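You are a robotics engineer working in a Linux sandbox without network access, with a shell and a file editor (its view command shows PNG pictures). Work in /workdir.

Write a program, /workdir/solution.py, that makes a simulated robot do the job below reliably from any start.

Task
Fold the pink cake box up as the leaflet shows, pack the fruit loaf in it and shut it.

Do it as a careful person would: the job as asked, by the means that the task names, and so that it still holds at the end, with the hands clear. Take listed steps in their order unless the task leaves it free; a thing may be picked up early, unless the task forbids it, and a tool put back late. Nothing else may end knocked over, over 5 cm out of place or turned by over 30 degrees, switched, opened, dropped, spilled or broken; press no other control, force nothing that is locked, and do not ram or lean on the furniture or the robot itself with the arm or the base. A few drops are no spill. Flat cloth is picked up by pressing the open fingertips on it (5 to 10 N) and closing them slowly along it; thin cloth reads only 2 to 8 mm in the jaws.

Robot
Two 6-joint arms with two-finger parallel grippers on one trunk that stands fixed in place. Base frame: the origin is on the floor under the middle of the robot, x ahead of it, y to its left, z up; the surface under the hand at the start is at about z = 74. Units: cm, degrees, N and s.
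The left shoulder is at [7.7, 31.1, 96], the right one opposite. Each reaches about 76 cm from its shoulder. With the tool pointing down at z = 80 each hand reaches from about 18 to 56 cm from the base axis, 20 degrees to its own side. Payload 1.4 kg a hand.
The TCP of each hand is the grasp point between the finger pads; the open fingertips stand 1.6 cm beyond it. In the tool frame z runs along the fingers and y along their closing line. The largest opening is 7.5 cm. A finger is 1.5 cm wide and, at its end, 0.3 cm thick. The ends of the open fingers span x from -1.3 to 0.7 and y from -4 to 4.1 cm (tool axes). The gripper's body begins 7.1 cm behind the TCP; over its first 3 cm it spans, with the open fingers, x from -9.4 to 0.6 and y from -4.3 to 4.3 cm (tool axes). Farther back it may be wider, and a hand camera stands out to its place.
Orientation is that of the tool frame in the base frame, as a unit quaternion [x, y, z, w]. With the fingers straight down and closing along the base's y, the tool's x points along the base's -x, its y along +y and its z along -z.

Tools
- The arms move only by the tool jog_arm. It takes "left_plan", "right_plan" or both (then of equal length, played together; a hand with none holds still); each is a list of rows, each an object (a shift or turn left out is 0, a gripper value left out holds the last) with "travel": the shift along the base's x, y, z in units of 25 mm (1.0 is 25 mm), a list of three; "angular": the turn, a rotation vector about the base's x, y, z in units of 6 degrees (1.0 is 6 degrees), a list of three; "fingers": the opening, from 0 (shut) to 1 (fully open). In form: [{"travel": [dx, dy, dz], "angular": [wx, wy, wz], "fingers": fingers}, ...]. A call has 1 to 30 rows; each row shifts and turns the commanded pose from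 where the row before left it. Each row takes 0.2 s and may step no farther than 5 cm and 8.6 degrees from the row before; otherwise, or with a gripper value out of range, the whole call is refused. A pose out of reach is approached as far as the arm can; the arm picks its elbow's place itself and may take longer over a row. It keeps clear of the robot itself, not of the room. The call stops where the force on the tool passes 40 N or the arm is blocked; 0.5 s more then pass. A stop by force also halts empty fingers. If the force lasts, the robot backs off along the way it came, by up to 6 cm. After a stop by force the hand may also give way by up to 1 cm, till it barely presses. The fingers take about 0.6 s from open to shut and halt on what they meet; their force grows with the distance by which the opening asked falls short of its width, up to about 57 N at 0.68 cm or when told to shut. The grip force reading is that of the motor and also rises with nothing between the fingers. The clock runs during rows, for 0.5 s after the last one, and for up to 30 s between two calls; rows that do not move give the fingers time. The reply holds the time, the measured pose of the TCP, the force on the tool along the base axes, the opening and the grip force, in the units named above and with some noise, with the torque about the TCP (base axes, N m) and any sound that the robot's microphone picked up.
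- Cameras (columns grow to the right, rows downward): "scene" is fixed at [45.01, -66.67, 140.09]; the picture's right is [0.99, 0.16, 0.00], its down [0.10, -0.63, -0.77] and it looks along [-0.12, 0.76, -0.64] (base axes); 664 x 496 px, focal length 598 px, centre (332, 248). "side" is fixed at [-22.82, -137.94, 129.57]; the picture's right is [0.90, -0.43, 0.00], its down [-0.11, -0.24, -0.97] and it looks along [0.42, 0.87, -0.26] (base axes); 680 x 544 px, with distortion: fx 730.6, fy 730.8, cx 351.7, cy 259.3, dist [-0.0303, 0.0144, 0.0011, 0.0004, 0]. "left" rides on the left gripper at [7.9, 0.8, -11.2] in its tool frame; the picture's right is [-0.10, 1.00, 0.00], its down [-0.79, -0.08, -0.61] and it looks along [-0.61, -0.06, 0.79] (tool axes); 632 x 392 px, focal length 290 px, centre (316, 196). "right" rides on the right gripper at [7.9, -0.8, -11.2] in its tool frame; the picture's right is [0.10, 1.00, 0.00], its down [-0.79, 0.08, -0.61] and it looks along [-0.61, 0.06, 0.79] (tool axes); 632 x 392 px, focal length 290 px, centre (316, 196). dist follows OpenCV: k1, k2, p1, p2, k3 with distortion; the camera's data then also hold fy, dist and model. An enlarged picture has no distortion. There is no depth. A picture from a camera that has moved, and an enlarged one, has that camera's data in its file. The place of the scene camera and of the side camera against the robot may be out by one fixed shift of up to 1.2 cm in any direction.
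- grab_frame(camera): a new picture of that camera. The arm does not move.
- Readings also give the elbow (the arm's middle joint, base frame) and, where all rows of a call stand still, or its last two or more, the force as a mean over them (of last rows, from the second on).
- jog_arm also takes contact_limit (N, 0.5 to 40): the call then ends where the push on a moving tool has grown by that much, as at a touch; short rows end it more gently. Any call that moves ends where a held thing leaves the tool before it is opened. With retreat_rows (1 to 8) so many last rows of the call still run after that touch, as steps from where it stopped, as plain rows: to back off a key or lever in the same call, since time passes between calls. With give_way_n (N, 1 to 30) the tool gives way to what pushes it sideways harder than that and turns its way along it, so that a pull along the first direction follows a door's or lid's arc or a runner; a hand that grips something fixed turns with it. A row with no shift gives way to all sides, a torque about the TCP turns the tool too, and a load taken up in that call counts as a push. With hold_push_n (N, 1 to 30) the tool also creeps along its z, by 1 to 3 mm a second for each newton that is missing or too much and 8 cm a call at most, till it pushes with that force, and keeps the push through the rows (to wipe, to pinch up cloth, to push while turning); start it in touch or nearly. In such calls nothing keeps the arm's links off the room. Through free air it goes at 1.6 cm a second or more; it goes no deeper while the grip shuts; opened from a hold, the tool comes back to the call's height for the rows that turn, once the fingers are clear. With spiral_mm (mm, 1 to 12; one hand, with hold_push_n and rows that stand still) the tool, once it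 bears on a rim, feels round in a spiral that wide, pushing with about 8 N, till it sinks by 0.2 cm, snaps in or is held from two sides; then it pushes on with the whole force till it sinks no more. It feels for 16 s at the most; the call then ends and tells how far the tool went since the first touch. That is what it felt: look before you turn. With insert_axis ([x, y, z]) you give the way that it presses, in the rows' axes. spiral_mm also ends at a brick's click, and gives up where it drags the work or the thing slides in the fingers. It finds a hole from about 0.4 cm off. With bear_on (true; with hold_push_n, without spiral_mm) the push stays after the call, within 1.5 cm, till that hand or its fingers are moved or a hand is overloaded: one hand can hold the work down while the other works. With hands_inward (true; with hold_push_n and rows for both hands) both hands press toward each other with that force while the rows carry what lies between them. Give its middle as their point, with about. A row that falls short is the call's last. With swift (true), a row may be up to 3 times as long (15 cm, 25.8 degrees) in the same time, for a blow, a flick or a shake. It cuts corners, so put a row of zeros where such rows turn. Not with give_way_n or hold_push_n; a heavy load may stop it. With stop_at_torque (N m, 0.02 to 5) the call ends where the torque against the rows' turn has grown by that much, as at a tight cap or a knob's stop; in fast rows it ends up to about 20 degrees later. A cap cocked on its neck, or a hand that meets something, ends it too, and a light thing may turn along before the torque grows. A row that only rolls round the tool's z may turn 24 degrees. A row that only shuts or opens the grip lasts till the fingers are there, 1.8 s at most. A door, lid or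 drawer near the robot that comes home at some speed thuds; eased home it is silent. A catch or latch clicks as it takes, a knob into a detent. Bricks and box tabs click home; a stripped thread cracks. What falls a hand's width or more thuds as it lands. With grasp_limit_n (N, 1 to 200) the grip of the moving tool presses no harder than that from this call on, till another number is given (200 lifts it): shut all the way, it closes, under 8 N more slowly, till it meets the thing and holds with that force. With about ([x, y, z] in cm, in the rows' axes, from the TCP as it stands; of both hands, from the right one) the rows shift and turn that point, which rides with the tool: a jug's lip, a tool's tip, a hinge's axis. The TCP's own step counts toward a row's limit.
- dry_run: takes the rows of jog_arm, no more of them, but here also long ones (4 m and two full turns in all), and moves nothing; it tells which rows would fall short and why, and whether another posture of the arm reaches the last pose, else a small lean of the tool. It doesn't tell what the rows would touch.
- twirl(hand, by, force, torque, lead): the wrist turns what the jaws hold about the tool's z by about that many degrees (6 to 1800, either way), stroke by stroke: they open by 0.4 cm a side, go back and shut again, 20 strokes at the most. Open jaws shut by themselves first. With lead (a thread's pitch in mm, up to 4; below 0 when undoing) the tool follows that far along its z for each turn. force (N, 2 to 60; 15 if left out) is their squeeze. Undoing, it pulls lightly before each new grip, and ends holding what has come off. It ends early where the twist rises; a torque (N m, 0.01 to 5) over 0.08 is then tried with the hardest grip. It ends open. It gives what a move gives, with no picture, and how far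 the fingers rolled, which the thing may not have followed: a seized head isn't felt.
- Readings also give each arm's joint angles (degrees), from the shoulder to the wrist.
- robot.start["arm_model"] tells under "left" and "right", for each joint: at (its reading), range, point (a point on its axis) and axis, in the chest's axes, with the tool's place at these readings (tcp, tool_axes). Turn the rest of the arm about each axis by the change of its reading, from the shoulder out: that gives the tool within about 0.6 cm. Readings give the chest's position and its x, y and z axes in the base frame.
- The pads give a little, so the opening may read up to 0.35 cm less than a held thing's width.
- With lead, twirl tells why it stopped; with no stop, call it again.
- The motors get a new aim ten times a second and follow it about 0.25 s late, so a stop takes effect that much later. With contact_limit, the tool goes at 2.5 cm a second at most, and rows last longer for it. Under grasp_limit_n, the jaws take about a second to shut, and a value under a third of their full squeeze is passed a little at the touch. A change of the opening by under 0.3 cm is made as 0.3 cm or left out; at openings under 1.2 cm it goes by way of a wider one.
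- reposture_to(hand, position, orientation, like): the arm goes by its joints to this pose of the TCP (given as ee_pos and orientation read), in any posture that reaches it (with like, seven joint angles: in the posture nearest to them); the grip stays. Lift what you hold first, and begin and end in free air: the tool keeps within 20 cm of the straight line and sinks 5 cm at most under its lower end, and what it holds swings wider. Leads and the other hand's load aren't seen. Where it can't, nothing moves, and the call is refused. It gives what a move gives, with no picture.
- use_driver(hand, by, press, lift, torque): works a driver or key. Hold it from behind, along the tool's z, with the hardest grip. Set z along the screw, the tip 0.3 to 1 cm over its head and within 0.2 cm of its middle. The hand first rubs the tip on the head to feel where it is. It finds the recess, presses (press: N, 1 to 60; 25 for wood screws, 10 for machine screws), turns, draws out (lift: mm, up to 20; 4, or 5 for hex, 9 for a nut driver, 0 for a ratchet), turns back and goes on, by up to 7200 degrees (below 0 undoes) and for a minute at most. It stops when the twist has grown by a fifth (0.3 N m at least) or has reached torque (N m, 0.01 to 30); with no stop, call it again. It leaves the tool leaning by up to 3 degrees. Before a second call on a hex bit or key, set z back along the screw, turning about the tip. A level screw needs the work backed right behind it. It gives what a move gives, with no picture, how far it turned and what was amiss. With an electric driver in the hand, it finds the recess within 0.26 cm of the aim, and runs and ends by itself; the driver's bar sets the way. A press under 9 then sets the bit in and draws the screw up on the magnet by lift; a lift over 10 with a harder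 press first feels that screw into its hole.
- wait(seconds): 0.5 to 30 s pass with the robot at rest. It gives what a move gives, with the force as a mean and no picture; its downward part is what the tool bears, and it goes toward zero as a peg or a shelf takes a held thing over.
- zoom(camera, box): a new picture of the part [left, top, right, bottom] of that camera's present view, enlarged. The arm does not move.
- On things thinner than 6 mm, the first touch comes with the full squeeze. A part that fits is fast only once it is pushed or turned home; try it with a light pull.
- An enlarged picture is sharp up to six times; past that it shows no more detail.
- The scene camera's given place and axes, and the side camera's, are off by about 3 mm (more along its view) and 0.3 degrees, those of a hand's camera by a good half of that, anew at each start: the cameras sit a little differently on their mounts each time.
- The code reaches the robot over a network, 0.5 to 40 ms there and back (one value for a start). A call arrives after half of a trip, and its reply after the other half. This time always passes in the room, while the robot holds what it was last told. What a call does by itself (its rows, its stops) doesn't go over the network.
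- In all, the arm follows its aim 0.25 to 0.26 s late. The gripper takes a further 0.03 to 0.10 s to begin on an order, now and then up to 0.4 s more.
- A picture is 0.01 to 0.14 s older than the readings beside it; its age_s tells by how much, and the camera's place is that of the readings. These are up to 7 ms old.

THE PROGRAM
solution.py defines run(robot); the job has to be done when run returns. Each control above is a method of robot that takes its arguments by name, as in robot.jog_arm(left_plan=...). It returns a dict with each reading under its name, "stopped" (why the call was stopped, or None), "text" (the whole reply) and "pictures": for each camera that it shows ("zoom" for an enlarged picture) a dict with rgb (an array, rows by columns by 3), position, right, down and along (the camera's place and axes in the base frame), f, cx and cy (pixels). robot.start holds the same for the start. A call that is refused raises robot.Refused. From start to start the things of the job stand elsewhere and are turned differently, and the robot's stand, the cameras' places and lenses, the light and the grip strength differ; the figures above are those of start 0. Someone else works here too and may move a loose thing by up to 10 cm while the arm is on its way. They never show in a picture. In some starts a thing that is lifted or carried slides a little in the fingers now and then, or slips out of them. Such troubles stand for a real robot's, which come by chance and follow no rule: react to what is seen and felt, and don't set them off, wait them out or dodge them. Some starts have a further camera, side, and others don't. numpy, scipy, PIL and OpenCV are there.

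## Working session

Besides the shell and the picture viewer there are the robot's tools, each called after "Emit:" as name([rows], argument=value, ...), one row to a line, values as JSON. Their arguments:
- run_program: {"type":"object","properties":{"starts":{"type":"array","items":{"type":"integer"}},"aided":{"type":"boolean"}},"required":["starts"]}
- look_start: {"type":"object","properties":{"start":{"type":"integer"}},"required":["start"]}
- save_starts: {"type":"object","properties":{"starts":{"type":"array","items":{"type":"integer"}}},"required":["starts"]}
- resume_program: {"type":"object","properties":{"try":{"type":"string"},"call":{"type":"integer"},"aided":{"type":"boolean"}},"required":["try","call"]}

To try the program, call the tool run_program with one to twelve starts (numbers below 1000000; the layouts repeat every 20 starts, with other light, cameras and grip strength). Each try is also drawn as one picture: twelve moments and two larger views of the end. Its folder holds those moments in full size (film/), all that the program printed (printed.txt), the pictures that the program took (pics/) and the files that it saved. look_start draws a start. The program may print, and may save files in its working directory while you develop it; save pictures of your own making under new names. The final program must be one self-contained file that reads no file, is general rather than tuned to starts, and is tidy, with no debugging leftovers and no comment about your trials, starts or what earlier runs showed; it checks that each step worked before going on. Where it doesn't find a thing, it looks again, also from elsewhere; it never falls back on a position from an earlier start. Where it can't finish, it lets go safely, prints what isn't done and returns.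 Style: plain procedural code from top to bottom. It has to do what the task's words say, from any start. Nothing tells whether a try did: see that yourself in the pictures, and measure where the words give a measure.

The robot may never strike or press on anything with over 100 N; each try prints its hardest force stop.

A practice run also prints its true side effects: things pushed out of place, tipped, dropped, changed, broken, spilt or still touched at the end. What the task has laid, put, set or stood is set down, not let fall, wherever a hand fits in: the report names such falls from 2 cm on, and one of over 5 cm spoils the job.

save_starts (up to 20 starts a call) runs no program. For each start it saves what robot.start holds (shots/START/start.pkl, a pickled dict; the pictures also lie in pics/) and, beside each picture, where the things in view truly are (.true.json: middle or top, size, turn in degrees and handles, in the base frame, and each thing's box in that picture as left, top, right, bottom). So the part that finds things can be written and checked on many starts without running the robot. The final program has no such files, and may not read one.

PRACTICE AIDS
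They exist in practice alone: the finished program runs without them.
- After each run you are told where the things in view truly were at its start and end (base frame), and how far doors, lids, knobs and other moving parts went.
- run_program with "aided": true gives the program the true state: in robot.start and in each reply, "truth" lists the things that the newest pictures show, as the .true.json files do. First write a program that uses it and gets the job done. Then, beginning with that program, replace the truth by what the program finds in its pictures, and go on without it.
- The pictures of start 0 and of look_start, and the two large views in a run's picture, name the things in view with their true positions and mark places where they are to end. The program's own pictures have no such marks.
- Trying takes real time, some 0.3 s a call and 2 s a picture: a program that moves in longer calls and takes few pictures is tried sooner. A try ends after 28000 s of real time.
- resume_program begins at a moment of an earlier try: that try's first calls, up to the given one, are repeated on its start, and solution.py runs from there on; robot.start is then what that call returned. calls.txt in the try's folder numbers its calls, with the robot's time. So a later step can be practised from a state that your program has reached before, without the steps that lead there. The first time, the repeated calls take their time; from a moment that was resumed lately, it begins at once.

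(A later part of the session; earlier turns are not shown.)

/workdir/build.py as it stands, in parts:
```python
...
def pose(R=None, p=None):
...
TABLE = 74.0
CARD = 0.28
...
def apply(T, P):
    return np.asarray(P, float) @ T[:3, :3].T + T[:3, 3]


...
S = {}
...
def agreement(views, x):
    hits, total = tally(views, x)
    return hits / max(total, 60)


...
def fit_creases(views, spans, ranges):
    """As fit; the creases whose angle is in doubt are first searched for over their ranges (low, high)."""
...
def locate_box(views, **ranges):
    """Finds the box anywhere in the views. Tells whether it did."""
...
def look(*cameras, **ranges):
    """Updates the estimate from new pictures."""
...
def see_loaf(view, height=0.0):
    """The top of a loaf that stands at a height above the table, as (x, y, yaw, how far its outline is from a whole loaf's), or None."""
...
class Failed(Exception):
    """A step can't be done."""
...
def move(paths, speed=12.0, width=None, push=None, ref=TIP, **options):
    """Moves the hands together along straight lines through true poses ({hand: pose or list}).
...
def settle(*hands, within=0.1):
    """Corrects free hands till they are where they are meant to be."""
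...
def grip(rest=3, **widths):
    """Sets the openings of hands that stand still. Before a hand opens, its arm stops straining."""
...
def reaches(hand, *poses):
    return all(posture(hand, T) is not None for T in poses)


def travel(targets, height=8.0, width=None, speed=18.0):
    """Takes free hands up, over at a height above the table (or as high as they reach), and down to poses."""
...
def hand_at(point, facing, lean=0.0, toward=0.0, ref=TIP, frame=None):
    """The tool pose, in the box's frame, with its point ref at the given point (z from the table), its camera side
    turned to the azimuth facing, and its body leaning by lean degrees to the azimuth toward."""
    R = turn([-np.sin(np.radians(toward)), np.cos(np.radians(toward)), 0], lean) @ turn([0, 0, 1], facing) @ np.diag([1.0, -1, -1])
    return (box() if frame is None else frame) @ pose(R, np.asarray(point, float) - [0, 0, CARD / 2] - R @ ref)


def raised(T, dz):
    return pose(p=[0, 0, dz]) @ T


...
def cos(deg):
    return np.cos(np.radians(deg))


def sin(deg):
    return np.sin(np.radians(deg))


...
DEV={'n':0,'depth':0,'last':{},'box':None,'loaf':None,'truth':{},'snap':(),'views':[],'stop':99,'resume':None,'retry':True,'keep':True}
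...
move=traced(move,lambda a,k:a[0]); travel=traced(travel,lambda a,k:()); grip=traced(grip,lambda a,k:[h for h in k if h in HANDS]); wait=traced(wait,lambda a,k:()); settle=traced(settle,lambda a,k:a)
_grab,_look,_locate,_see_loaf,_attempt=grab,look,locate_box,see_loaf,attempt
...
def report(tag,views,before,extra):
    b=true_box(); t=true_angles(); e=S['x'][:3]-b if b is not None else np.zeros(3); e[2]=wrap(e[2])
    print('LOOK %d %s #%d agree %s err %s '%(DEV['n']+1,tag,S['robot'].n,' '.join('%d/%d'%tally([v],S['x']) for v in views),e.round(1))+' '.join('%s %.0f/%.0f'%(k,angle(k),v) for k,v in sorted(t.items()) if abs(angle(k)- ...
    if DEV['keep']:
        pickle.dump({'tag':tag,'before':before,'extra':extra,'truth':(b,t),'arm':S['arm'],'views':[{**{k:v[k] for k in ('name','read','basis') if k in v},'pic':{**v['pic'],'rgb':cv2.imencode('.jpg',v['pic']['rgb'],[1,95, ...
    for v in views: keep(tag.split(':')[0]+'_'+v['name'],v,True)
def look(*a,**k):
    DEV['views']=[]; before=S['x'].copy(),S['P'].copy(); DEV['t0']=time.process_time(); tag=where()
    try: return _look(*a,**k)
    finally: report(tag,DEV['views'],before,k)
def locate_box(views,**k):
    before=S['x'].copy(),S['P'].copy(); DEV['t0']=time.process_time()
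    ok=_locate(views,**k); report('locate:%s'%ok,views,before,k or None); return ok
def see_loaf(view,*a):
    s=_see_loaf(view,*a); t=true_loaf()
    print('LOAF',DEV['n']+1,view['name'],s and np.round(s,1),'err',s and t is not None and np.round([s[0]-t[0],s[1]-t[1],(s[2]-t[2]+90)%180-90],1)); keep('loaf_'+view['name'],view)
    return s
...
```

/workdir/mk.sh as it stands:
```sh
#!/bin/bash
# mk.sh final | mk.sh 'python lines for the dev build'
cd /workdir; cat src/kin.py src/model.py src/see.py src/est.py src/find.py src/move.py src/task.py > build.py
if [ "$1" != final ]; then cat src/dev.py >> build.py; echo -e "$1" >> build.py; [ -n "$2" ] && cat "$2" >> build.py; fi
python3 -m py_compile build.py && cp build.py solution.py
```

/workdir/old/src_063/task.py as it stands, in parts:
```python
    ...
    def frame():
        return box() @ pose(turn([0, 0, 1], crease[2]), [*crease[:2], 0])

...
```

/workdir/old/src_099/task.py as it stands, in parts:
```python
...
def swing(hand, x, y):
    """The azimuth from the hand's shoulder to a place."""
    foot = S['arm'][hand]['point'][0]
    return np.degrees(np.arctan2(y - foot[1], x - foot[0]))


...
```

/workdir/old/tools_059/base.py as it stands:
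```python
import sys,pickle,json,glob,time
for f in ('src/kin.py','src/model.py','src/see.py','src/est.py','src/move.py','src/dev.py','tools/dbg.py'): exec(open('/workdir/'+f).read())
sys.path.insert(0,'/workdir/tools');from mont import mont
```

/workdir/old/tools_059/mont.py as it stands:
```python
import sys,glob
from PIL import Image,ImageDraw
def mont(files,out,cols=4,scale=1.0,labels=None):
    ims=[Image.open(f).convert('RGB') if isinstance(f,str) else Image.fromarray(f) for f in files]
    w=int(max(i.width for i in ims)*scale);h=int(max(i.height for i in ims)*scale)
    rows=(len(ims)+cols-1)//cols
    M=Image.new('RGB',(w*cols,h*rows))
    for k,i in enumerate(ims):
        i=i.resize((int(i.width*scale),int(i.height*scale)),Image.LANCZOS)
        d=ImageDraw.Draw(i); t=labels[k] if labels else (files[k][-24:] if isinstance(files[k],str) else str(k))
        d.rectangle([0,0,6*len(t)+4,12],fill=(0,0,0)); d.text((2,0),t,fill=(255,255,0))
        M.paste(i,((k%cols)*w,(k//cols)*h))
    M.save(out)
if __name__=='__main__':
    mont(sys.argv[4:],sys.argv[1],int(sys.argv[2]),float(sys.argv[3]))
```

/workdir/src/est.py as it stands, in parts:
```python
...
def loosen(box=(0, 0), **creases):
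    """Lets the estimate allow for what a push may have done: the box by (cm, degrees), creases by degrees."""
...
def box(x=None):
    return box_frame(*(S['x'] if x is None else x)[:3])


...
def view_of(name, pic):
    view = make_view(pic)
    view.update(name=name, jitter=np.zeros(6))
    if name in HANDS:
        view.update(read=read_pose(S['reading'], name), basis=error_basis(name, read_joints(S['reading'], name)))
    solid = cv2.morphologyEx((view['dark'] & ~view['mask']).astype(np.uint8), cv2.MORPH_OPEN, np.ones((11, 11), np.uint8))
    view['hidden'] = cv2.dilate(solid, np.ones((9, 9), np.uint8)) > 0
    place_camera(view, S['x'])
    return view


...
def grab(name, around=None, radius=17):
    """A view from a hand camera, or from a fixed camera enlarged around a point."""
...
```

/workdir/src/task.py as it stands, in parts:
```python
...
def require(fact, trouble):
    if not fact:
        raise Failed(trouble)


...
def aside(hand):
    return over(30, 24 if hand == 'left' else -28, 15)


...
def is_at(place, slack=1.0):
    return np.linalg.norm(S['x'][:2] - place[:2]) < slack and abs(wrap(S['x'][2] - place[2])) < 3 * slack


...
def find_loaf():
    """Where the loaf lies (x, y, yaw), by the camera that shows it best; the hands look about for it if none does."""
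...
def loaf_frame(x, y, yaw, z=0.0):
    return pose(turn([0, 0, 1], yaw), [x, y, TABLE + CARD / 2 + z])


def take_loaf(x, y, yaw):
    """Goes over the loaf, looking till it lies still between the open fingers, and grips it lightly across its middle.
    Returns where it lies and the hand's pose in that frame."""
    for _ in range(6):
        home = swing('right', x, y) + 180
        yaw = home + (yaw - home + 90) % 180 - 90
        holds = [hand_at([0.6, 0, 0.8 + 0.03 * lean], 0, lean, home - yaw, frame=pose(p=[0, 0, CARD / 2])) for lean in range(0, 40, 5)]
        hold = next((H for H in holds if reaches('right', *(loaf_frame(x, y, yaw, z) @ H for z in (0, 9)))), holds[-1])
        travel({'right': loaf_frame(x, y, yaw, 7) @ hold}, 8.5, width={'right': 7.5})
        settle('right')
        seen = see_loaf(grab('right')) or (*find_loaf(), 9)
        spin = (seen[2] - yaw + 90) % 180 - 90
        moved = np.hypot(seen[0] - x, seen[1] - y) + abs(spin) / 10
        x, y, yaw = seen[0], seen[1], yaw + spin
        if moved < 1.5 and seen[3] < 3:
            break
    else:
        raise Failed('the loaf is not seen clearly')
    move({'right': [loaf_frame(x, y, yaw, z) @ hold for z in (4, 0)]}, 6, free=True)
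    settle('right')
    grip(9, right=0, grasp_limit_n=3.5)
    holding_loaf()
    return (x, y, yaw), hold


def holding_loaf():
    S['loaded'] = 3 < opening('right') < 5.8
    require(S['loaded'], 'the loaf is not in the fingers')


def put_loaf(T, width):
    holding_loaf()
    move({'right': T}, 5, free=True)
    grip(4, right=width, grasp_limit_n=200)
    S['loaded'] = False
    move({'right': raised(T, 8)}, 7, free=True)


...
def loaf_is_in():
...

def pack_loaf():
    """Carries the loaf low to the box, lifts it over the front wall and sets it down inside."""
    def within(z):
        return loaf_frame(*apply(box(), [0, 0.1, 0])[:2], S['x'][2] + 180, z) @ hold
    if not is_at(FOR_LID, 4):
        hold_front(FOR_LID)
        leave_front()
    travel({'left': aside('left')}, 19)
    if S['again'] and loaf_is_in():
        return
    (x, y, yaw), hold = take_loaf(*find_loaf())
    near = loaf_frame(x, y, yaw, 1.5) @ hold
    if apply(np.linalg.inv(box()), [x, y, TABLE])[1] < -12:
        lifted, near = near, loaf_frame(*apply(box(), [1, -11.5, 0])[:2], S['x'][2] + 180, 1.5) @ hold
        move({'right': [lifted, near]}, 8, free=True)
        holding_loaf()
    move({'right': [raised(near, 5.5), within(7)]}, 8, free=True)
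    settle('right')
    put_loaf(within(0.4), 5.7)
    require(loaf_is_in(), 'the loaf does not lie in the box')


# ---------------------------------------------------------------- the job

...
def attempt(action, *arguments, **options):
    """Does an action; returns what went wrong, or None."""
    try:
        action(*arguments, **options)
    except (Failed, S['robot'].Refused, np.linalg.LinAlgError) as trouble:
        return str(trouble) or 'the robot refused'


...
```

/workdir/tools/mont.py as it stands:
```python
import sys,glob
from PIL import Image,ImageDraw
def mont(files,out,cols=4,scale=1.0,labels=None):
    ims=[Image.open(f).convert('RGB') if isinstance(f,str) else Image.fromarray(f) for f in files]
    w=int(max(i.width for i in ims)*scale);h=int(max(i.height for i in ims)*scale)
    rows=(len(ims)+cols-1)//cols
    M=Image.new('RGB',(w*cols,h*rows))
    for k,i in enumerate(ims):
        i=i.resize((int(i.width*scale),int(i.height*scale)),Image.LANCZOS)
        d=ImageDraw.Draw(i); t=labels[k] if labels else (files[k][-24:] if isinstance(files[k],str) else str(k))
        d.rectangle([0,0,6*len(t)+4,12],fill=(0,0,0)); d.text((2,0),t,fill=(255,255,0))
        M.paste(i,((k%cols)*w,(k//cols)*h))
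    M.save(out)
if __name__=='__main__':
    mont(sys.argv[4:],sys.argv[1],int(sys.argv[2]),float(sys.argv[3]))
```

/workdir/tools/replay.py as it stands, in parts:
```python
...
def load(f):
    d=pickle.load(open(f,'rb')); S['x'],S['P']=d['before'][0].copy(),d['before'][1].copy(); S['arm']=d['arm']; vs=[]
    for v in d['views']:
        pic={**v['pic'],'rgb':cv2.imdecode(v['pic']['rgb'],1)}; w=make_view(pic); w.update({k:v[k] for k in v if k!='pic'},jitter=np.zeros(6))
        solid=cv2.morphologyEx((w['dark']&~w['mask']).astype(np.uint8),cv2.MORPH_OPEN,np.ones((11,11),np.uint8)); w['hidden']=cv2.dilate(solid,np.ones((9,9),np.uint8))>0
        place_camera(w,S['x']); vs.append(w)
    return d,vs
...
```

```bash
cd /workdir && ./mk.sh final && md5sum solution.py && for d in runs/09[4-9]* runs/10*; do n=$(ls $d/l*.pkl 2>/dev/null | wc -l); echo -n "$(basename $d):$n "; done; echo; cat tools/replay.py; cat tools/mock.py | head -80; df -h . | tail -1
```

```text
57b58c2e5f81aac8a1bc366dc5ebf0ae  solution.py
094_start11:43 094_start16:46 094_start17:42 094_start18:44 094_start19:42 094_start4:45 094_start6:42 095_start21:47 095_start22:45 095_start23:49 095_start25:42 095_start27:41 095_start28:44 095_start29:47 095_start30:44 095_start32:42 095_start33:46 095_start34:44 095_start35:44 096_start23:5 097_start29:5 098_start27:3 099_start27:8 100_start100:0 100_start101:0 100_start102:0 100_start103:0 100_start104:0 100_start105:0 100_start106:0 100_start107:0 100_start108:0 100_start109:0 101_start106:0 102_start102:0 102_start106:0 102_start108:0 103_start110:0 103_start111:0 103_start112:0 103_start113:0 103_start114:0 103_start115:0 103_start116:0 103_start117:0 103_start118:0 103_start119:0 103_start122:0 103_start124:0 104_start118:0 105_start113:0 106_start111:0 106_start113:0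 106_start118:0 
# replay.py glob : redo logged looks offline
exec(open('/workdir/tools/base.py').read())
def load(f):
    d=pickle.load(open(f,'rb')); S['x'],S['P']=d['before'][0].copy(),d['before'][1].copy(); S['arm']=d['arm']; vs=[]
    for v in d['views']:
        pic={**v['pic'],'rgb':cv2.imdecode(v['pic']['rgb'],1)}; w=make_view(pic); w.update({k:v[k] for k in v if k!='pic'},jitter=np.zeros(6))
        solid=cv2.morphologyEx((w['dark']&~w['mask']).astype(np.uint8),cv2.MORPH_OPEN,np.ones((11,11),np.uint8)); w['hidden']=cv2.dilate(solid,np.ones((9,9),np.uint8))>0
        place_camera(w,S['x']); vs.append(w)
    return d,vs
def redo(f):
    global grab
    d,vs=load(f); it=iter(vs); grab=lambda *a:next(it); msg=''
    try: locate_box(vs) if d['extra'] is None else look(*[v['name'] for v in vs],**d['extra'])
    except Failed as e: msg=str(e)
    b,t=d['truth']; e=S['x'][:3]-b; e[2]=wrap(e[2])
    print(f[5:],d['tag'],'%.2f'%agreement(vs,S['x']),e.round(1),' '.join('%s %.0f/%.0f'%(k,angle(k),v) for k,v in sorted(t.items()) if abs(angle(k)-v)>8 or k in (d['extra'] or ())),msg)
    return d,vs
if __name__=='__main__':
    for g in sys.argv[1:]:
        for f in sorted(glob.glob(g)):
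            if os.environ.get('ALL') or pickle.load(open(f,'rb'))['extra']: redo(f)
# offline kinematic stand-in: exec after tools/base.py and task files
from scipy.spatial import ConvexHull
def boxpts(x,y,z): return np.array([(a,b,c) for a in x for b in y for c in z],float)
def hand_parts(h,w):
    P={}
    for s in (1,-1):
        lev=lambda z,x0,t: boxpts([x0,0.6],[s*w/2,s*(w/2+t)],[z])
        P['f%+d'%s]=np.vstack([lev(1.6,-0.85,0.3),lev(-2.4,-5.6,1.5)])
        P['u%+d'%s]=np.vstack([lev(-2.4,-5.6,1.5),lev(-3.7,-9.4,2.0),lev(-6.3,-9.4,2.3)])
    P['rail']=boxpts([-9.4,0.8],[-4.4,4.4],[-8.6,-6.3])
    a=np.arange(8)*np.pi/4
    P['cyl']=np.array([(-4.4+3.1*np.cos(t),3.1*np.sin(t),z) for t in a for z in (-8.6,-17)])
    P['plug']=boxpts([-9.6,-6],[-1.5,1.5],[-12,-8.6])
    y=0.8 if h=='left' else -0.8
    P['boom']=boxpts([-1.5,8],[min(0,y)-0.5,max(0,y)+0.5],[-13,-12]); P['cam']=boxpts([7.2,10.4],[y-1.3,y+1.3],[-14,-10.7])
    return P
def solid(V,step=0.7):
    H=ConvexHull(V); E={tuple(sorted((s[i],s[j]))) for s in H.simplices for i,j in((0,1),(1,2),(0,2))}
    pts=np.vstack([np.linspace(V[i],V[j],int(np.linalg.norm(V[i]-V[j])/step)+2) for i,j in E])
    return np.unique(H.equations.round(5),axis=0),pts
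_c={}
def hand_solids(h,w):
    k=(h,round(w*2)/2)
    if k not in _c: _c[k]={n:solid(V) for n,V in hand_parts(*k).items()}
    return _c[k]
PS={n:solid(np.array([(x,y,z) for x,y in p['poly'] for z in (-.14,.14)]),0.5) for n,p in PANELS.items()}
def gap(A,TA,B,TB):
    T=np.linalg.inv(TB)@TA; P=apply(T,A[1]); d=(P@B[0][:,:3].T+B[0][:,3]).max(1).min()
    if d>4: return d
    P=apply(np.linalg.inv(T),B[1]); return min(d,(P@A[0][:,:3].T+A[0][:,3]).max(1).min())
def caps(h,q):
    T,_,p=forward(S['arm'][h],q,True); wr=apply(T,[-4.4,0,-17])
    return {'upper':(p[1],p[2],4.0),'fore':(p[2],p[3],4.0),'wrist':(p[3],p[4],3.8),'neck':(p[4],wr,3.5)}
EASELS=((46,19.5),)
M={'tag':'','rep':{},'t':0,'frames':[],'every':2}
def note(k,v,what):
    r=M['rep'].setdefault(M['tag'],{})
    if k not in r or v<r[k][0]: r[k]=(v,what)
def easel_dist(E):
    return min(np.linalg.norm(np.maximum(np.c_[x0-E[:,0],y0-0.2*np.maximum(E[:,0]-x0,0)-E[:,1],E[:,2]-100.5],0),axis=1).min() for x0,y0 in EASELS)
def check(q,w,c=''):
    T={h:forward(S['arm'][h],q[h]) for h in HANDS}; H={h:hand_solids(h,w[h]) for h in HANDS}
    W={h:np.vstack([apply(T[h],s[1]) for s in H[h].values()]) for h in HANDS}
    C={h:{n:(np.linspace(a,b,12),r) for n,(a,b,r) in caps(h,q[h]).items()} for h in HANDS}
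    if np.linalg.norm(T['left'][:3,3]-T['right'][:3,3])<34:
        note(c+'hands',*min((gap(a,T['left'],b,T['right']),m+'/'+n) for m,a in H['left'].items() for n,b in H['right'].items()))
    for h,o in (HANDS,HANDS[::-1]):
        for n,(P,r) in C[h].items():
            note(c+'arms',np.linalg.norm(P[:,None]-W[o][None,::3],axis=2).min()-r,h[0]+n+'/hand')
            for m,(Q,r2) in C[o].items(): note(c+'arms',np.linalg.norm(P[:,None]-Q[None],axis=2).min()-r-r2,h[0]+n+'/'+m)
        A=np.vstack([W[h]]+[P-[r,0,0] for n,(P,r) in C[h].items() if n in('wrist','neck')])
        note(c+'ped',np.maximum(A[:,0]-16,np.maximum(A[:,2]-88,82-A[:,2])).min(),h[0])
        if not c:
            for n,(E,r) in {'hand':(W[h],0),**C[h]}.items(): note('easel',easel_dist(E)-r,h[0]+n)
        if not c: note('table',*min((apply(T[h],s[1])[:,2].min()-74,h[0]+n) for n,s in H[h].items() if n[0]!='f'))
def mock_follow(goals,widths=None,strains=None,free=False,rest=1,**o):
    n=len(next(iter(goals.values()))); widths=widths or {}
    for i in range(n):
        for h in goals:
            q=S['goal'][h]=np.array(goals[h][i]); c=q+(strains[h][i] if strains else 0); rg=S['arm'][h]['range']
            room=np.minimum(c-rg[:,0],rg[:,1]-c)+[0,0,-5,0,0,M.get('j6',6)]; note('limit',room.min(),h[0]+'j%d'%(room.argmin()+1))
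            if h in widths: S['width'][h]=widths[h][i]
            S['command'][h]=c
        if i%M['every']==0 or i==n-1:
            check(S['goal'],S['width'])
            if any(np.abs(S['command'][h]-S['goal'][h]).max()>1 for h in HANDS): check(S['command'],S['width'],'C')
    M['t']+=0.2*(n+rest)+0.5
    for h in goals: set_reading(h)
def set_reading(h):
    T=forward(S['arm'][h],S['goal'][h]); r=S['reading']
    r[h+'_ee_pos']=T[:3,3]; r[h+'_orientation']=Rot.from_matrix(T[:3,:3]).as_quat(); r[h+'_width']=S['width'][h]
    j=np.zeros(7); j[JOINTS]=S['goal'][h]; r[h+'_joint angles']=j
def touching(margin=0.3):
    out=[]
    for h in HANDS:
        T=forward(S['arm'][h],S['goal'][h])
        for n,F in frames().items():
            d,m=min((gap(a,T,PS[n],F),m) for m,a in hand_solids(h,S['width'][h]).items())
            if d<margin: out.append('%s%s/%s %.1f'%(h[0],m,n,d))
    return out
/dev/vda        252G  6.8G   75G   9% /
```

```bash
cd /workdir && cat tools/base.py; cat > tools/moved.py <<'EOF'
# moved.py glob seed : would look() notice a moved box?
exec(open('/workdir/tools/replay.py').read().split("if __name__")[0])
rng=np.random.default_rng(int(sys.argv[2]))
for f in sorted(glob.glob(sys.argv[1])):
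    d,vs=load(f)
    if d['tag'].startswith('locate'): continue
    ex=d['extra'] or {}
    if ex: continue
    x,P=fit_creases(vs,(25,15,8,5,3,3),ex); a0=agreement(vs,x); x0=x.copy()
    out=[]
    for dist in (1.5,3,5,8):
        S['x'],S['P']=d['before'][0].copy(),d['before'][1].copy()
        t=rng.uniform(0,6.283); S['x'][:2]+=dist*np.array([np.cos(t),np.sin(t)]); S['x'][2]+=rng.normal()*dist*0.7
        x,P=fit_creases(vs,(25,15,8,5,3,3),ex); a=agreement(vs,x)
        out.append('%.2f/%.1f%s'%(a,np.linalg.norm(x[:2]-x0[:2]),'*' if a>0.5 and np.linalg.norm(x[:2]-x0[:2])>0.8 else ' '))
    print(f[9:].replace('.pkl',''),'%-22s'%d['tag'],len(vs),'%.2f'%a0,'|',' '.join(out),flush=True)
EOF
(timeout 500 python3 tools/moved.py 'runs/095_start27/l*.pkl' 1 > /tmp/mv1.txt 2>&1 &) ; timeout 500 python3 tools/moved.py 'runs/095_start33/l*.pkl' 2 > /tmp/mv2.txt 2>&1; sleep 5; cat /tmp/mv1.txt /tmp/mv2.txt
```

```text
import sys,pickle,json,glob,time,os
exec(compile(''.join(open('/workdir/src/%s.py'%f).read() for f in ('kin','model','see','est','find','move','task')),'build','exec'))
np.set_printoptions(precision=2, suppress=True, linewidth=200)
sys.path.insert(0,'/workdir/tools');from mont import mont
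start27/l014 lift_side:1043         2 0.99 | 0.98/1.5* 0.34/3.7  0.17/4.8  0.10/7.9 
start27/l018 lift_side:1043         2 0.99 | 0.81/1.6* 0.08/2.9  0.07/5.1  0.02/8.0 
start27/l022 fold_front_ear:1101    2 0.99 | 0.89/1.6* 0.14/3.0  0.10/4.9  0.14/7.9 
start27/l026 fold_front_ear:1101    2 0.99 | 0.29/1.5  0.23/2.9  0.03/5.0  0.04/8.0 
start27/l030 carry_by_side:983      1 0.99 | 0.17/1.5  0.06/3.0  0.10/5.0  0.08/8.0 
start27/l031 carry_by_side:989      1 0.99 | 0.99/0.0  0.65/1.9* 0.19/5.7  0.21/8.6 
start27/l032 crease_front:1141      1 0.99 | 0.47/1.1  0.24/2.9  0.10/5.0  0.02/7.9 
start27/l035 lock_front:1196        1 1.00 | 1.00/0.0  1.00/0.1  0.14/4.7  0.07/8.6 
start27/l036 hold_front:1000        1 1.00 | 0.47/1.4  0.06/3.1  0.03/5.0  0.00/8.0 
start27/l037 hold_front:1010        1 1.00 | 1.00/0.0  1.00/0.0  0.14/5.1  0.19/7.9 
start27/l040 hold_front:1010        1 1.00 | 1.00/0.0  1.00/0.0  0.15/4.3  0.12/8.2 
start27/l045 hold_front:1000        1 0.99 | 0.11/1.6  0.14/3.0  0.03/4.9  0.15/8.1 
start27/l046 hold_front:1010        1 0.99 | 0.99/0.0  0.13/2.8  0.05/4.7  0.02/7.9 
start27/l047 fold_wing:1282         2 0.99 | 0.29/1.6  0.18/3.0  0.06/5.0  0.07/8.0 
start27/l051 hold_front:1010        1 1.00 | 1.00/0.0  0.38/2.9  0.08/4.8  0.13/6.9 
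start27/l052 fold_wing:1282         2 1.00 | 0.33/1.5  0.25/3.0  0.15/5.0  0.06/8.0 
start27/l056 hold_front:1010        1 1.00 | 0.99/0.0  1.00/0.1  0.07/5.3  0.08/7.6 
start27/l057 fold_flap:1307         2 1.00 | 0.69/1.4* 0.10/3.0  0.13/5.0  0.03/8.0 
start27/l065 loaf_is_in:1468        1 0.98 | 0.41/1.4  0.35/2.9  0.07/5.0  0.00/8.1 
start27/l067 shut_lid:1368          2 0.96 | 0.22/1.5  0.17/3.0  0.08/5.0  0.04/8.0 
start27/l069 survey_lid:1244        2 0.96 | 0.47/1.5  0.18/3.0  0.15/5.0  0.14/8.0 
start27/l071 bring:1357             1 0.91 | 0.75/1.0* 0.12/3.0  0.05/5.1  0.08/8.0 
start27/l072 bring:1357             1 0.83 | 0.72/1.2* 0.06/3.0  0.11/5.0  0.12/7.8 
start27/l073 bring:1357             1 0.88 | 0.67/0.9* 0.56/2.7* 0.09/5.0  0.00/8.0 
start27/l074 bring:1357             1 0.91 | 0.65/1.0* 0.23/3.0  0.05/5.0  0.10/8.0 
start27/l075 bring:1357             1 0.92 | 0.79/1.0* 0.61/3.0* 0.28/4.9  0.23/8.0 
start27/l076 bring:1357             1 0.92 | 0.62/1.3* 0.33/3.0  0.22/5.0  0.28/8.0 
start33/l030 lift_side:1043         2 0.99 | 0.76/1.8* 0.26/3.1  0.02/5.1  0.00/8.0 
start33/l034 lift_side:1043         2 0.98 | 0.71/1.5* 0.35/3.0  0.02/5.0  0.06/8.0 
start33/l038 fold_front_ear:1101    2 0.99 | 0.88/1.3* 0.45/3.0  0.21/5.0  0.04/8.0 
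start33/l042 fold_front_ear:1101    2 0.99 | 0.45/1.4  0.23/2.9  0.20/5.1  0.09/8.0 
start33/l046 carry_by_side:983      1 0.99 | 0.17/1.5  0.05/3.0  0.23/5.0  0.01/8.0 
start33/l047 carry_by_side:989      1 0.99 | 0.99/0.0  0.99/0.1  0.10/5.1  0.05/8.0 
start33/l048 crease_front:1141      1 1.00 | 0.85/0.7  0.02/3.1  0.06/4.9  0.08/8.1 
start33/l051 lock_front:1196        1 1.00 | 1.00/0.0  0.99/0.1  0.42/4.0  0.11/8.2 
start33/l052 lock_front:1196        1 1.00 | 1.00/0.0  0.91/0.3  0.13/4.5  0.00/7.9 
start33/l053 hold_front:1000        1 0.99 | 0.52/1.5* 0.05/3.0  0.02/5.0  0.07/8.0 
start33/l054 hold_front:1010        1 1.00 | 1.00/0.0  0.16/2.6  0.14/4.2  0.08/7.8 
start33/l057 hold_front:1010        1 1.00 | 1.00/0.0  0.11/3.3  0.35/5.0  0.23/7.6 
start33/l062 hold_front:1000        1 0.99 | 0.14/1.5  0.14/3.0  0.02/5.0  0.08/8.0 
start33/l063 hold_front:1010        1 1.00 | 1.00/0.0  0.33/3.0  0.10/5.2  0.10/7.9 
start33/l064 fold_wing:1282         2 0.99 | 0.27/1.5  0.03/3.0  0.24/5.0  0.07/8.0 
start33/l068 hold_front:1010        1 1.00 | 1.00/0.0  1.00/0.0  0.03/4.7  0.10/8.1 
start33/l069 fold_wing:1282         2 0.99 | 0.03/1.6  0.02/3.0  0.14/5.0  0.15/8.1 
start33/l073 hold_front:1010        1 0.98 | 0.98/0.0  0.80/0.3  0.02/5.2  0.05/8.0 
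start33/l074 fold_flap:1307         2 0.98 | 0.39/1.4  0.09/3.0  0.04/5.0  0.12/8.0 
start33/l082 loaf_is_in:1468        1 0.97 | 0.18/1.4  0.08/3.1  0.00/5.0  0.01/7.9 
start33/l084 shut_lid:1368          2 0.96 | 0.43/1.5  0.15/3.0  0.15/5.0  0.03/8.0 
start33/l086 survey_lid:1244        2 0.96 | 0.39/1.5  0.20/3.0  0.17/5.0  0.11/8.0 
start33/l088 bring:1357             1 0.84 | 0.68/0.8  0.45/3.0  0.46/4.9  0.15/8.0 
start33/l089 bring:1357             1 0.85 | 0.86/0.3  0.59/2.7* 0.10/5.0  0.14/8.0 
start33/l090 bring:1357             1 0.77 | 0.76/1.5* 0.17/3.1  0.16/5.0  0.00/8.0 
start33/l091 bring:1357             1 0.57 | 0.61/0.8* 0.45/3.0  0.45/5.0  0.28/8.0 
start33/l092 bring:1357             1 0.81 | 0.53/1.3* 0.48/3.0  0.39/5.0  0.08/7.9 
start33/l093 bring:1357             1 0.89 | 0.68/1.3* 0.29/3.0  0.17/4.9  0.12/7.9 
```

```bash
cd /workdir && cp -r src old/src_103 && python3 - <<'EOF'
import re
p='src/task.py'; s=open(p).read()
a=s.index('def take_loaf'); b=s.index('def holding_loaf')
s=s[:a]+'''def take_loaf(x, y, yaw):
    """Goes down over the loaf in steps, with a look after each, and afresh if it no longer lies between the open fingers;
    then grips it lightly across its middle. Returns where it lies and the hand's pose in that frame."""
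    for _ in range(6):
        home = swing('right', x, y) + 180
        yaw = home + (yaw - home + 90) % 180 - 90
        holds = [hand_at([0.6, 0, 0.8 + 0.03 * lean], 0, lean, home - yaw, frame=pose(p=[0, 0, CARD / 2])) for lean in range(0, 40, 5)]
        hold = next((H for H in holds if reaches('right', *(loaf_frame(x, y, yaw, z) @ H for z in (0, 9)))), holds[-1])
        travel({'right': loaf_frame(x, y, yaw, 7) @ hold}, 8.5, width={'right': 7.5})
        settle('right')
        for z in (2.8, 1.5, 0):
            seen = see_loaf(grab('right')) or (x, y, yaw, 9)
            spin = (seen[2] - yaw + 90) % 180 - 90
            if np.hypot(seen[0] - x, seen[1] - y) + abs(spin) / 10 > 1.5 or seen[3] > 3:
                break
            x, y, yaw = seen[0], seen[1], yaw + spin
            move({'right': loaf_frame(x, y, yaw, z) @ hold}, 6, free=True)
        else:
            settle('right')
            grip(9, right=0, grasp_limit_n=3.5)
            holding_loaf()
            return (x, y, yaw), hold
        move({'right': loaf_frame(x, y, yaw, 7) @ hold}, 8, free=True)
        x, y, yaw = find_loaf()
    raise Failed('the loaf is not seen clearly')


'''+s[b:]
a=s.index('def pack_loaf'); b=s.index('# ---------------------------------------------------------------- the job')
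s=s[:a]+'''def box_has_moved():
    """Looks at the box past the loaf in the fingers, and with all cameras if it is not there."""
    before = S['x'][:3].copy()
    loosen((0.7, 2))
    if attempt(look, 'right'):
        require(locate_box([grab(name) for name in S['robot'].start['pictures']]), 'the box is not to be seen')
    holding_loaf()
    return not is_at(before, 1.2)


def pack_loaf():
    """Carries the loaf low to the box, lifts it over the front wall and lowers it inside, with a look after each step."""
    def at(y, z):
        return loaf_frame(*apply(box(), [0, y, 0])[:2], S['x'][2] + 180, z) @ hold

    def lowered():
        for z in (6.6, 5, 0.4):
            move({'right': at(0.1, z)}, 6, free=True)
            if box_has_moved():
                return False
        return True
    travel({'left': aside('left')}, 19)
    if S['again'] and loaf_is_in():
        return
    (x, y, yaw), hold = take_loaf(*find_loaf())
    move({'right': loaf_frame(x, y, yaw, 1.5) @ hold}, 8, free=True)
    if apply(np.linalg.inv(box()), [x, y, TABLE])[1] < -12:
        move({'right': at(-11.5, 1.5)}, 8, free=True)
    box_has_moved()
    for _ in range(4):
        move({'right': [raised(S['aim']['right'], at(0.1, 7)[2, 3] - S['aim']['right'][2, 3]), at(0.1, 7)]}, 8, free=True)
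        settle('right')
        if lowered():
            break
    else:
        raise Failed('the box does not stay in its place')
    put_loaf(at(0.1, 0.4), 5.7)
    require(loaf_is_in(), 'the loaf does not lie in the box')


'''+s[b:]
open(p,'w').write(s)
p='src/est.py'; s=open(p).read()
s=s.replace("""(view['dark'] & ~view['mask']).astype(np.uint8)""","""(view['dark'] & ~view['mask'] | view['crust']).astype(np.uint8)""")
open(p,'w').write(s)
EOF
cat > /tmp/allcams.py <<'EOF'
_bhm=box_has_moved
def box_has_moved():
    vs=[_grab(n) for n in S['robot'].start['pictures']]
    DEV['t0']=time.process_time(); report('all:0',vs,(S['x'].copy(),S['P'].copy()),None)
    return _bhm()
EOF
./mk.sh "DEV.update(keep=True,retry=True,stop=15,resume=(106,))" /tmp/allcams.py; grep -h STOP runs/106*/log.txt
```

```text
STOP 14 #350 t621
STOP 14 #378 t671
STOP 14 #406 t706
```

Emit:
resume_program(try="106_start118", call=406, aided=true)

```text
start 118: the program ran to its end; ended at 750 s after 58 calls; force stops 0; side effects: none; picture: runs/107_start118/film.png
truly, at the start (base frame, cm): pink cake box middle [41.0, 21.3, 74.1], turned 1.0 degrees; fruit loaf middle [41.2, -5.2, 75.5], turned 126.0 degrees; pink cake box inside top [41.0, 21.5, 74.3], turned 1.0 degrees; pink cake box left back ear middle [30.5, 28.8, 74.1], turned to 0.0 degrees (shut 90.0, open 0.0); pink cake box left lid wing middle [31.7, 36.5, 74.1], turned to 0.0 degrees (shut 90.0, open 0.0); pink cake box left side middle [30.7, 21.1, 74.1], turned to -0.0 degrees (shut 90.0, open 0.0); pink cake box back wall middle [40.8, 29.1, 74.1], turned to -0.0 degrees (shut 90.0, open 0.0); pink cake box lid middle [40.7, 36.4, 74.1], turned to -0.0 degrees (shut 90.0, open 0.0); pink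 cake box lid flap middle [40.5, 43.2, 74.1], turned to -0.0 degrees (shut 90.0, open 0.0); pink cake box left front ear middle [30.8, 13.3, 74.1], turned to -0.0 degrees (shut 90.0, open 0.0); pink cake box right lid wing middle [49.7, 36.8, 74.1], turned to 0.0 degrees (shut 90.0, open 0.0); pink cake box front wall middle [41.1, 13.5, 74.1], turned to -0.0 degrees (shut 90.0, open 0.0); pink cake box right back ear middle [51.1, 29.3, 74.1], turned to 0.0 degrees (shut 90.0, open 0.0); pink cake box wall top middle [41.2, 10.5, 74.1], turned to -0.0 degrees (shut 90.0, open 0.0); pink cake box right side middle [51.3, 21.5, 74.1], turned to -0.0 degrees (shut 90.0, open 0.0); pink cake box inner wall middle [41.3, 7.5, 74.1], turned to 0.0 degrees (shut 90.0, open 0.0)
truly, at the end (base frame, cm): pink cake box middle [33.1, -3.0, 74.1], turned -2.0 degrees; fruit loaf middle [33.0, -2.8, 75.8], turned 178.0 degrees; pink cake box inside top [33.1, -2.8, 74.3], turned -2.0 degrees; pink cake box wall top middle [32.9, -7.8, 79.5], turned to 82.2 degrees (shut 90.0, open 0.0); pink cake box inner wall middle [32.9, -7.4, 76.9], turned to 96.9 degrees (shut 90.0, open 0.0); pink cake box front wall middle [32.9, -8.2, 76.8], turned to 89.5 degrees (shut 90.0, open 0.0); pink cake box left back ear middle [28.5, 1.7, 76.8], turned to 96.0 degrees (shut 90.0, open 0.0); pink cake box right back ear middle [38.0, 1.5, 76.9], turned to 91.9 degrees (shut 90.0, open 0.0); pink cake box left side middle [25.4, -2.7, 76.8], turned to 90.0 degrees (shut 90.0, open 0.0); pink cake box right side middle [40.8, -3.3, 76.8], turned to 88.9 degrees (shut 90.0, open 0.0); pink cake box back wall middle [33.4, 4.2, 75.9], turned to 40.0 degrees (shut 90.0, open 0.0); pink cake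 box lid flap middle [33.7, 12.6, 85.7], turned to 66.8 degrees (shut 90.0, open 0.0); pink cake box lid middle [33.6, 9.8, 80.6], turned to 0.5 degrees (shut 90.0, open 0.0); pink cake box left lid wing middle [26.4, 9.1, 82.1], turned to 92.1 degrees (shut 90.0, open 0.0); pink cake box right lid wing middle [40.7, 8.5, 82.1], turned to 92.5 degrees (shut 90.0, open 0.0)
truly, parts that move: pink cake box left back ear turns from 90 (shut) to 0 (open) degrees: 0 at the start, -29.2 to 161.6 on the way, 96 at the end; pink cake box left lid wing turns from 90 (shut) to 0 (open) degrees: 0 at the start, 0 to 155.3 on the way, 92.1 at the end; pink cake box left side turns from 90 (shut) to 0 (open) degrees: -0 at the start, -0 to 147.2 on the way, 90 at the end; pink cake box back wall turns from 90 (shut) to 0 (open) degrees: -0 at the start, -0.5 to 90.6 on the way, 40 at the end; pink cake box lid turns from 90 (shut) to 0 (open) degrees: -0 at the start, -1.1 to 6.5 on the way, 0.5 at the end; pink cake box lid flap turns from 90 (shut) to 0 (open) degrees: -0 at the start, -18.2 to 113.9 on the way, 66.8 at the end; pink cake box left front ear turns from 90 (shut) to 0 (open) degrees: -0 at the start, -29.3 to 148.5 on the way, 89.6 at the end; pink cake box right lid wing turns from 90 (shut) to 0 (open) degrees: 0 at the start, 0 to 157 on the way, 92.5 at the end
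```

```bash
cd /workdir; ls runs | tail -3; cut -c1-200 runs/107_start118/log.txt; ls runs/107_start118
```

```text
106_start113
106_start118
107_start118
RESUME (np.float64(0.07999999999999563), '/workdir/runs/106_start118/cp_14.pkl', 14)
STEP 14 pack the loaf #406 t706
 t pack_loaf:1541 #409 t710 | box [33.1 -3. -2. ] | loaf [48. -25.8 177. 1.5]
LOAF 1 scene None err None
LOAF 2 right [ 47.2 -25.2 176.9   0.4] err [-0.8  0.6 -0.1]
LOAF 3 side [ 47.5 -25.5 177.8   1.2] err [-0.5  0.3  0.8]
 t take_loaf:1465 #415 t715 
 s take_loaf:1466 #418 t717 | r tip [14.8 -22. 7.8] off [-0. 0.1 -0.1] F [2. -0. -0.] w 7.49
LOAF 4 right [ 47.6 -25.2 177.1   1.3] err [-0.4  0.6  0.1]
 m take_loaf:1473 #420 t719 | r tip [15.5 -22.1 3.8] off [0.2 0. 0.1] F [-1. 1. 3.] w 7.49
LOAF 5 right [ 47.5 -25.4 177.3   1.4] err [-0.5  0.4  0.3]
 m take_loaf:1473 #422 t720 | r tip [15.3 -22.1 2.5] off [0.2 0.1 0. ] F [1. -0. 1.] w 7.49
LOAF 6 right [ 47.4 -25.4 177.    1.4] err [-0.6  0.4  0. ]
 m take_loaf:1473 #424 t721 | r tip [15.1 -22.1 0.9] off [0. 0.1 -0.1] F [-1. -1. 2.] w 7.49
 s take_loaf:1475 #427 t724 | r tip [15.2 -22.2 0.9] off [0.1 0. 0. ] F [5. 2. -2.] w 7.49
 g take_loaf:1476 #428 t728 | r tip [15.2 -22.2 0.9] off [0.2 0.1 -0. ] F [5. 2. -1.] w 4.54
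 m pack_loaf:1545 #429 t729 | loaf [47.5 -25.8 177. 1.8] | r tip [14.6 -22.3 1.4] off [-0.5 -0. -1. ] F [1. 0. -4.] w 4.54
 m pack_loaf:1547 #430 t732 | loaf [32.6 -14.6 177. 2.4] | r tip [-0.8 -11.6 2. ] off [-0.2 -0.1 -0.4] F [4. 2. -4.] w 4.54
LOOK 7 all:0 #434 agree 109/122 24/41 79/92 85/94 err [-0.4  0.5 -0.4] inner 91/97 top 89/82 cpu 0.0
LOOK 11 box_has_moved:1524 #435 agree 45/51 err [-0.4  0.9 -1. ] inner 91/97 top 89/82 cpu 0.1
 m pack_loaf:1550 #436 t736 | loaf [33.3 -2.5 176. 8.1] | r tip [-0.7 0.1 7.7] off [-0.1 -0. -0.2] F [-4. -5. -2.] w 4.54
 s pack_loaf:1551 #439 t738 | loaf [33.3 -2.4 177. 8.3] | r tip [-0.7 0.2 8. ] off [-0.1 0.1 0.1] F [0. -1. -4.] w 4.54
 m lowered:1537 #440 t739 | loaf [33.2 -2.4 177. 7.9] | r tip [-0.7 0.2 7.5] off [-0.1 0.1 -0.1] F [1. -0. 1.] w 4.54
LOOK 12 all:0 #444 agree 86/101 31/45 72/78 57/83 err [-0.4  0.9 -1. ] inner 91/97 top 89/82 cpu 0.0
LOOK 16 box_has_moved:1524 #445 agree 44/47 err [-0.4  0.6  0.1] inner 91/97 top 89/82 cpu 0.1
 m lowered:1537 #446 t741 | loaf [33.1 -2.6 178. 6.2] | r tip [-0.6 0.1 5.8] off [-0. 0. -0.1] F [-0. 1. 1.] w 4.54
LOOK 17 all:0 #450 agree 96/108 24/55 73/84 59/76 err [-0.4  0.6  0.1] inner 91/97 top 89/82 cpu 0.0
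LOOK 21 box_has_moved:1524 #451 agree 44/52 err [-0.3  0.4 -0.1] inner 91/97 top 89/82 cpu 0.1
 m lowered:1537 #452 t743 | loaf [33. -2.9 179. 1.8] | r tip [-0.9 0. 1.4] off [-0.3 -0.1 0. ] F [-1. -0. 2.] w 4.54
LOOK 22 all:0 #456 agree 81/115 31/33 42/54 62/79 err [-0.3  0.4 -0.1] inner 91/97 top 89/82 cpu 0.0
LOOK 26 box_has_moved:1524 #457 agree 34/36 err [-0.3  0.5 -0.6] inner 91/97 top 89/82 cpu 0.1
 m put_loaf:1491 #458 t744 | loaf [33. -2.8 178. 1.8] | r tip [-0.9 0.1 1.4] off [-0.3 0. 0.1] F [3. 2. -2.] w 4.54
 g put_loaf:1492 #460 t746 | r tip [-0.9 0.1 1.4] off [-0.3 -0. 0.1] F [-0. 0. 0.] w 5.74
 m put_loaf:1494 #461 t748 | r tip [-0.8 0.2 9.4] off [-0.2 0.1 0.1] F [-0. -1. -4.] w 5.74
 t loaf_is_in:1512 #463 t750 
LOOK 27 loaf_is_in:1513 #464 agree 87/89 err [-0.3  0.3 -0.4] inner 91/97 top 89/82 cpu 0.1
LOAF 28 right [ 32.7  -2.7 177.5   1. ] err [-0.3  0.1 -0.5]
STOP 15 #464 t750
END back 40 bearL 96 bearR 92 fearL 90 fearR 90 flap 67 front 90 inner 97 lid 0 sideL 90 sideR 89 top 82 wingL 92 wingR 92 box [33.1 -3.  -2. ] loaf [ 33.   -2.8 178.    1.8] t750
calls.txt
cp_14.pkl
cp_15.pkl
film
film.png
l007.pkl
l011.pkl
l012.pkl
l016.pkl
l017.pkl
l021.pkl
l022.pkl
l026.pkl
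l027.pkl
log.txt
pics
printed.txt
s001_loaf_scene.jpg
s002_loaf_right.jpg
s003_loaf_side.jpg
s004_loaf_right.jpg
s005_loaf_right.jpg
s006_loaf_right.jpg
s007_all_scene.jpg
s008_all_right.jpg
s009_all_left.jpg
s010_all_side.jpg
s011_box_has_moved_right.jpg
s012_all_scene.jpg
s013_all_right.jpg
s014_all_left.jpg
s015_all_side.jpg
s016_box_has_moved_right.jpg
s017_all_scene.jpg
s018_all_right.jpg
s019_all_left.jpg
s020_all_side.jpg
s021_box_has_moved_right.jpg
s022_all_scene.jpg
s023_all_right.jpg
s024_all_left.jpg
s025_all_side.jpg
s026_box_has_moved_right.jpg
s027_loaf_is_in_right.jpg
s028_loaf_right.jpg
solution.py
```

```bash
cd /workdir/runs/107_start118 && python3 ../../tools/mont.py ../../v/a.png 4 0.62 s00[7-9]*.jpg s010*.jpg s01[2-5]*.jpg s02[2-5]*.jpg
```

```text
(no output)
```

View /workdir/v/a.png

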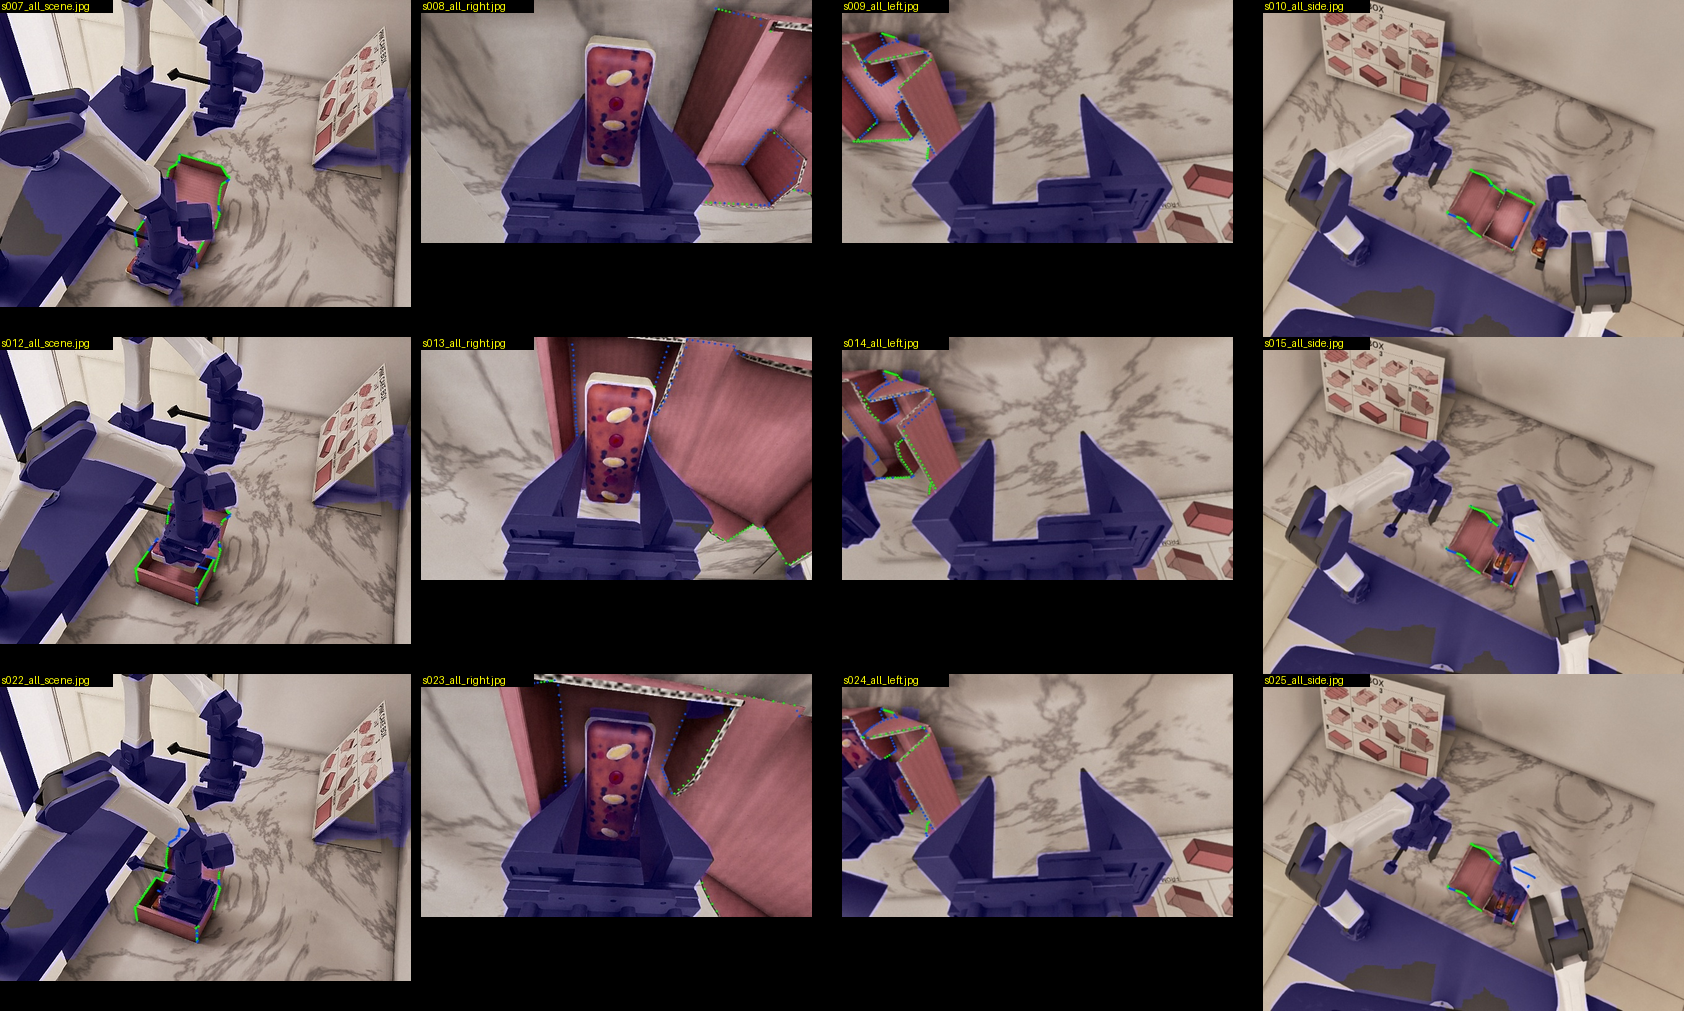

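```bash
cd /workdir && python3 - <<'EOF'
p='src/task.py'; s=open(p).read()
a=s.index('def box_has_moved'); b=s.index('def pack_loaf')
s=s[:a]+'''def box_has_moved():
    """Looks at the box with all cameras while the loaf is in the fingers, and searches for it if it is not there."""
    before, cameras = S['x'][:3].copy(), list(S['robot'].start['pictures'])
    loosen((0.7, 2))
    if attempt(look, *cameras):
        require(locate_box([grab(name) for name in cameras]), 'the box is not to be seen')
    holding_loaf()
    return not is_at(before, 1.2)


'''+s[b:]
open(p,'w').write(s)
EOF
sed -i "s/(w\['dark'\]&~w\['mask'\])/(w['dark']\&~w['mask']|w['crust'])/" tools/replay.py
cat > tools/moved2.py <<'EOF'
# moved2.py glob seed : look, then locate_box, with a shifted prior
exec(open('/workdir/tools/replay.py').read().split("if __name__")[0])
rng=np.random.default_rng(int(sys.argv[2]))
for f in sorted(glob.glob(sys.argv[1])):
    d,vs=load(f)
    if len(vs)<3: continue
    vs=[v for v in vs if v['name']!='side']
    loosen((0.7,2)); x0,P=fit_creases(vs,(25,15,8,5,3,3),{}); a0=agreement(vs,x0); out=[]
    for dist in (1,2,3,4,6,9):
        S['x'],S['P']=d['before'][0].copy(),d['before'][1].copy(); loosen((0.7,2))
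        t=rng.uniform(0,6.283); S['x'][:2]+=dist*np.array([np.cos(t),np.sin(t)]); S['x'][2]+=rng.normal()*dist*1.5
        x,P=fit_creases(vs,(25,15,8,5,3,3),{}); a=agreement(vs,x); tag=''
        if a<0.5: tag='L%d'%locate_box(vs); x=S['x']
        out.append('%.2f%s/%.1f%s'%(a,tag,np.linalg.norm(x[:2]-x0[:2]),'*' if np.linalg.norm(x[:2]-x0[:2])>0.8 else ' '))
    print(f[9:].replace('.pkl',''),len(vs),'%.2f'%a0,'|',' '.join(out),flush=True)
EOF
(python3 tools/moved2.py 'runs/107_start118/l*.pkl' 1 > /tmp/mv1.txt 2>&1 &) ; python3 tools/moved2.py 'runs/107_start118/l*.pkl' 2; sleep 6; cat /tmp/mv1.txt
```

```text
start118/l007 3 0.91 | 0.90/0.0  0.91/0.0  0.49L1/0.0  0.37L1/0.1  0.26L1/0.1  0.02L1/0.3 
start118/l012 3 0.89 | 0.89/0.0  0.89/0.0  0.16L1/0.1  0.15L1/0.2  0.06L1/0.0  0.09L1/0.0 
start118/l017 3 0.89 | 0.90/0.0  0.90/0.0  0.20L1/0.0  0.34L1/0.0  0.05L1/0.1  0.03L1/0.0 
start118/l022 3 0.81 | 0.82/0.0  0.80/0.0  0.37L1/0.0  0.41L1/0.0  0.14L1/0.1  0.22L1/0.0 
start118/l007 3 0.91 | 0.91/0.0  0.91/0.0  0.45L1/0.2  0.88/0.2  0.07L1/0.0  0.14L1/0.1 
start118/l012 3 0.89 | 0.89/0.0  0.51/2.0* 0.31L1/0.0  0.27L1/0.0  0.34L1/0.0  0.15L1/0.0 
start118/l017 3 0.89 | 0.90/0.0  0.90/0.0  0.49L1/0.0  0.22L1/0.0  0.16L1/0.0  0.08L1/0.0 
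start118/l022 3 0.81 | 0.82/0.0  0.81/0.1  0.59/0.4  0.27L1/0.0  0.10L1/0.0  0.31L1/0.1 
```

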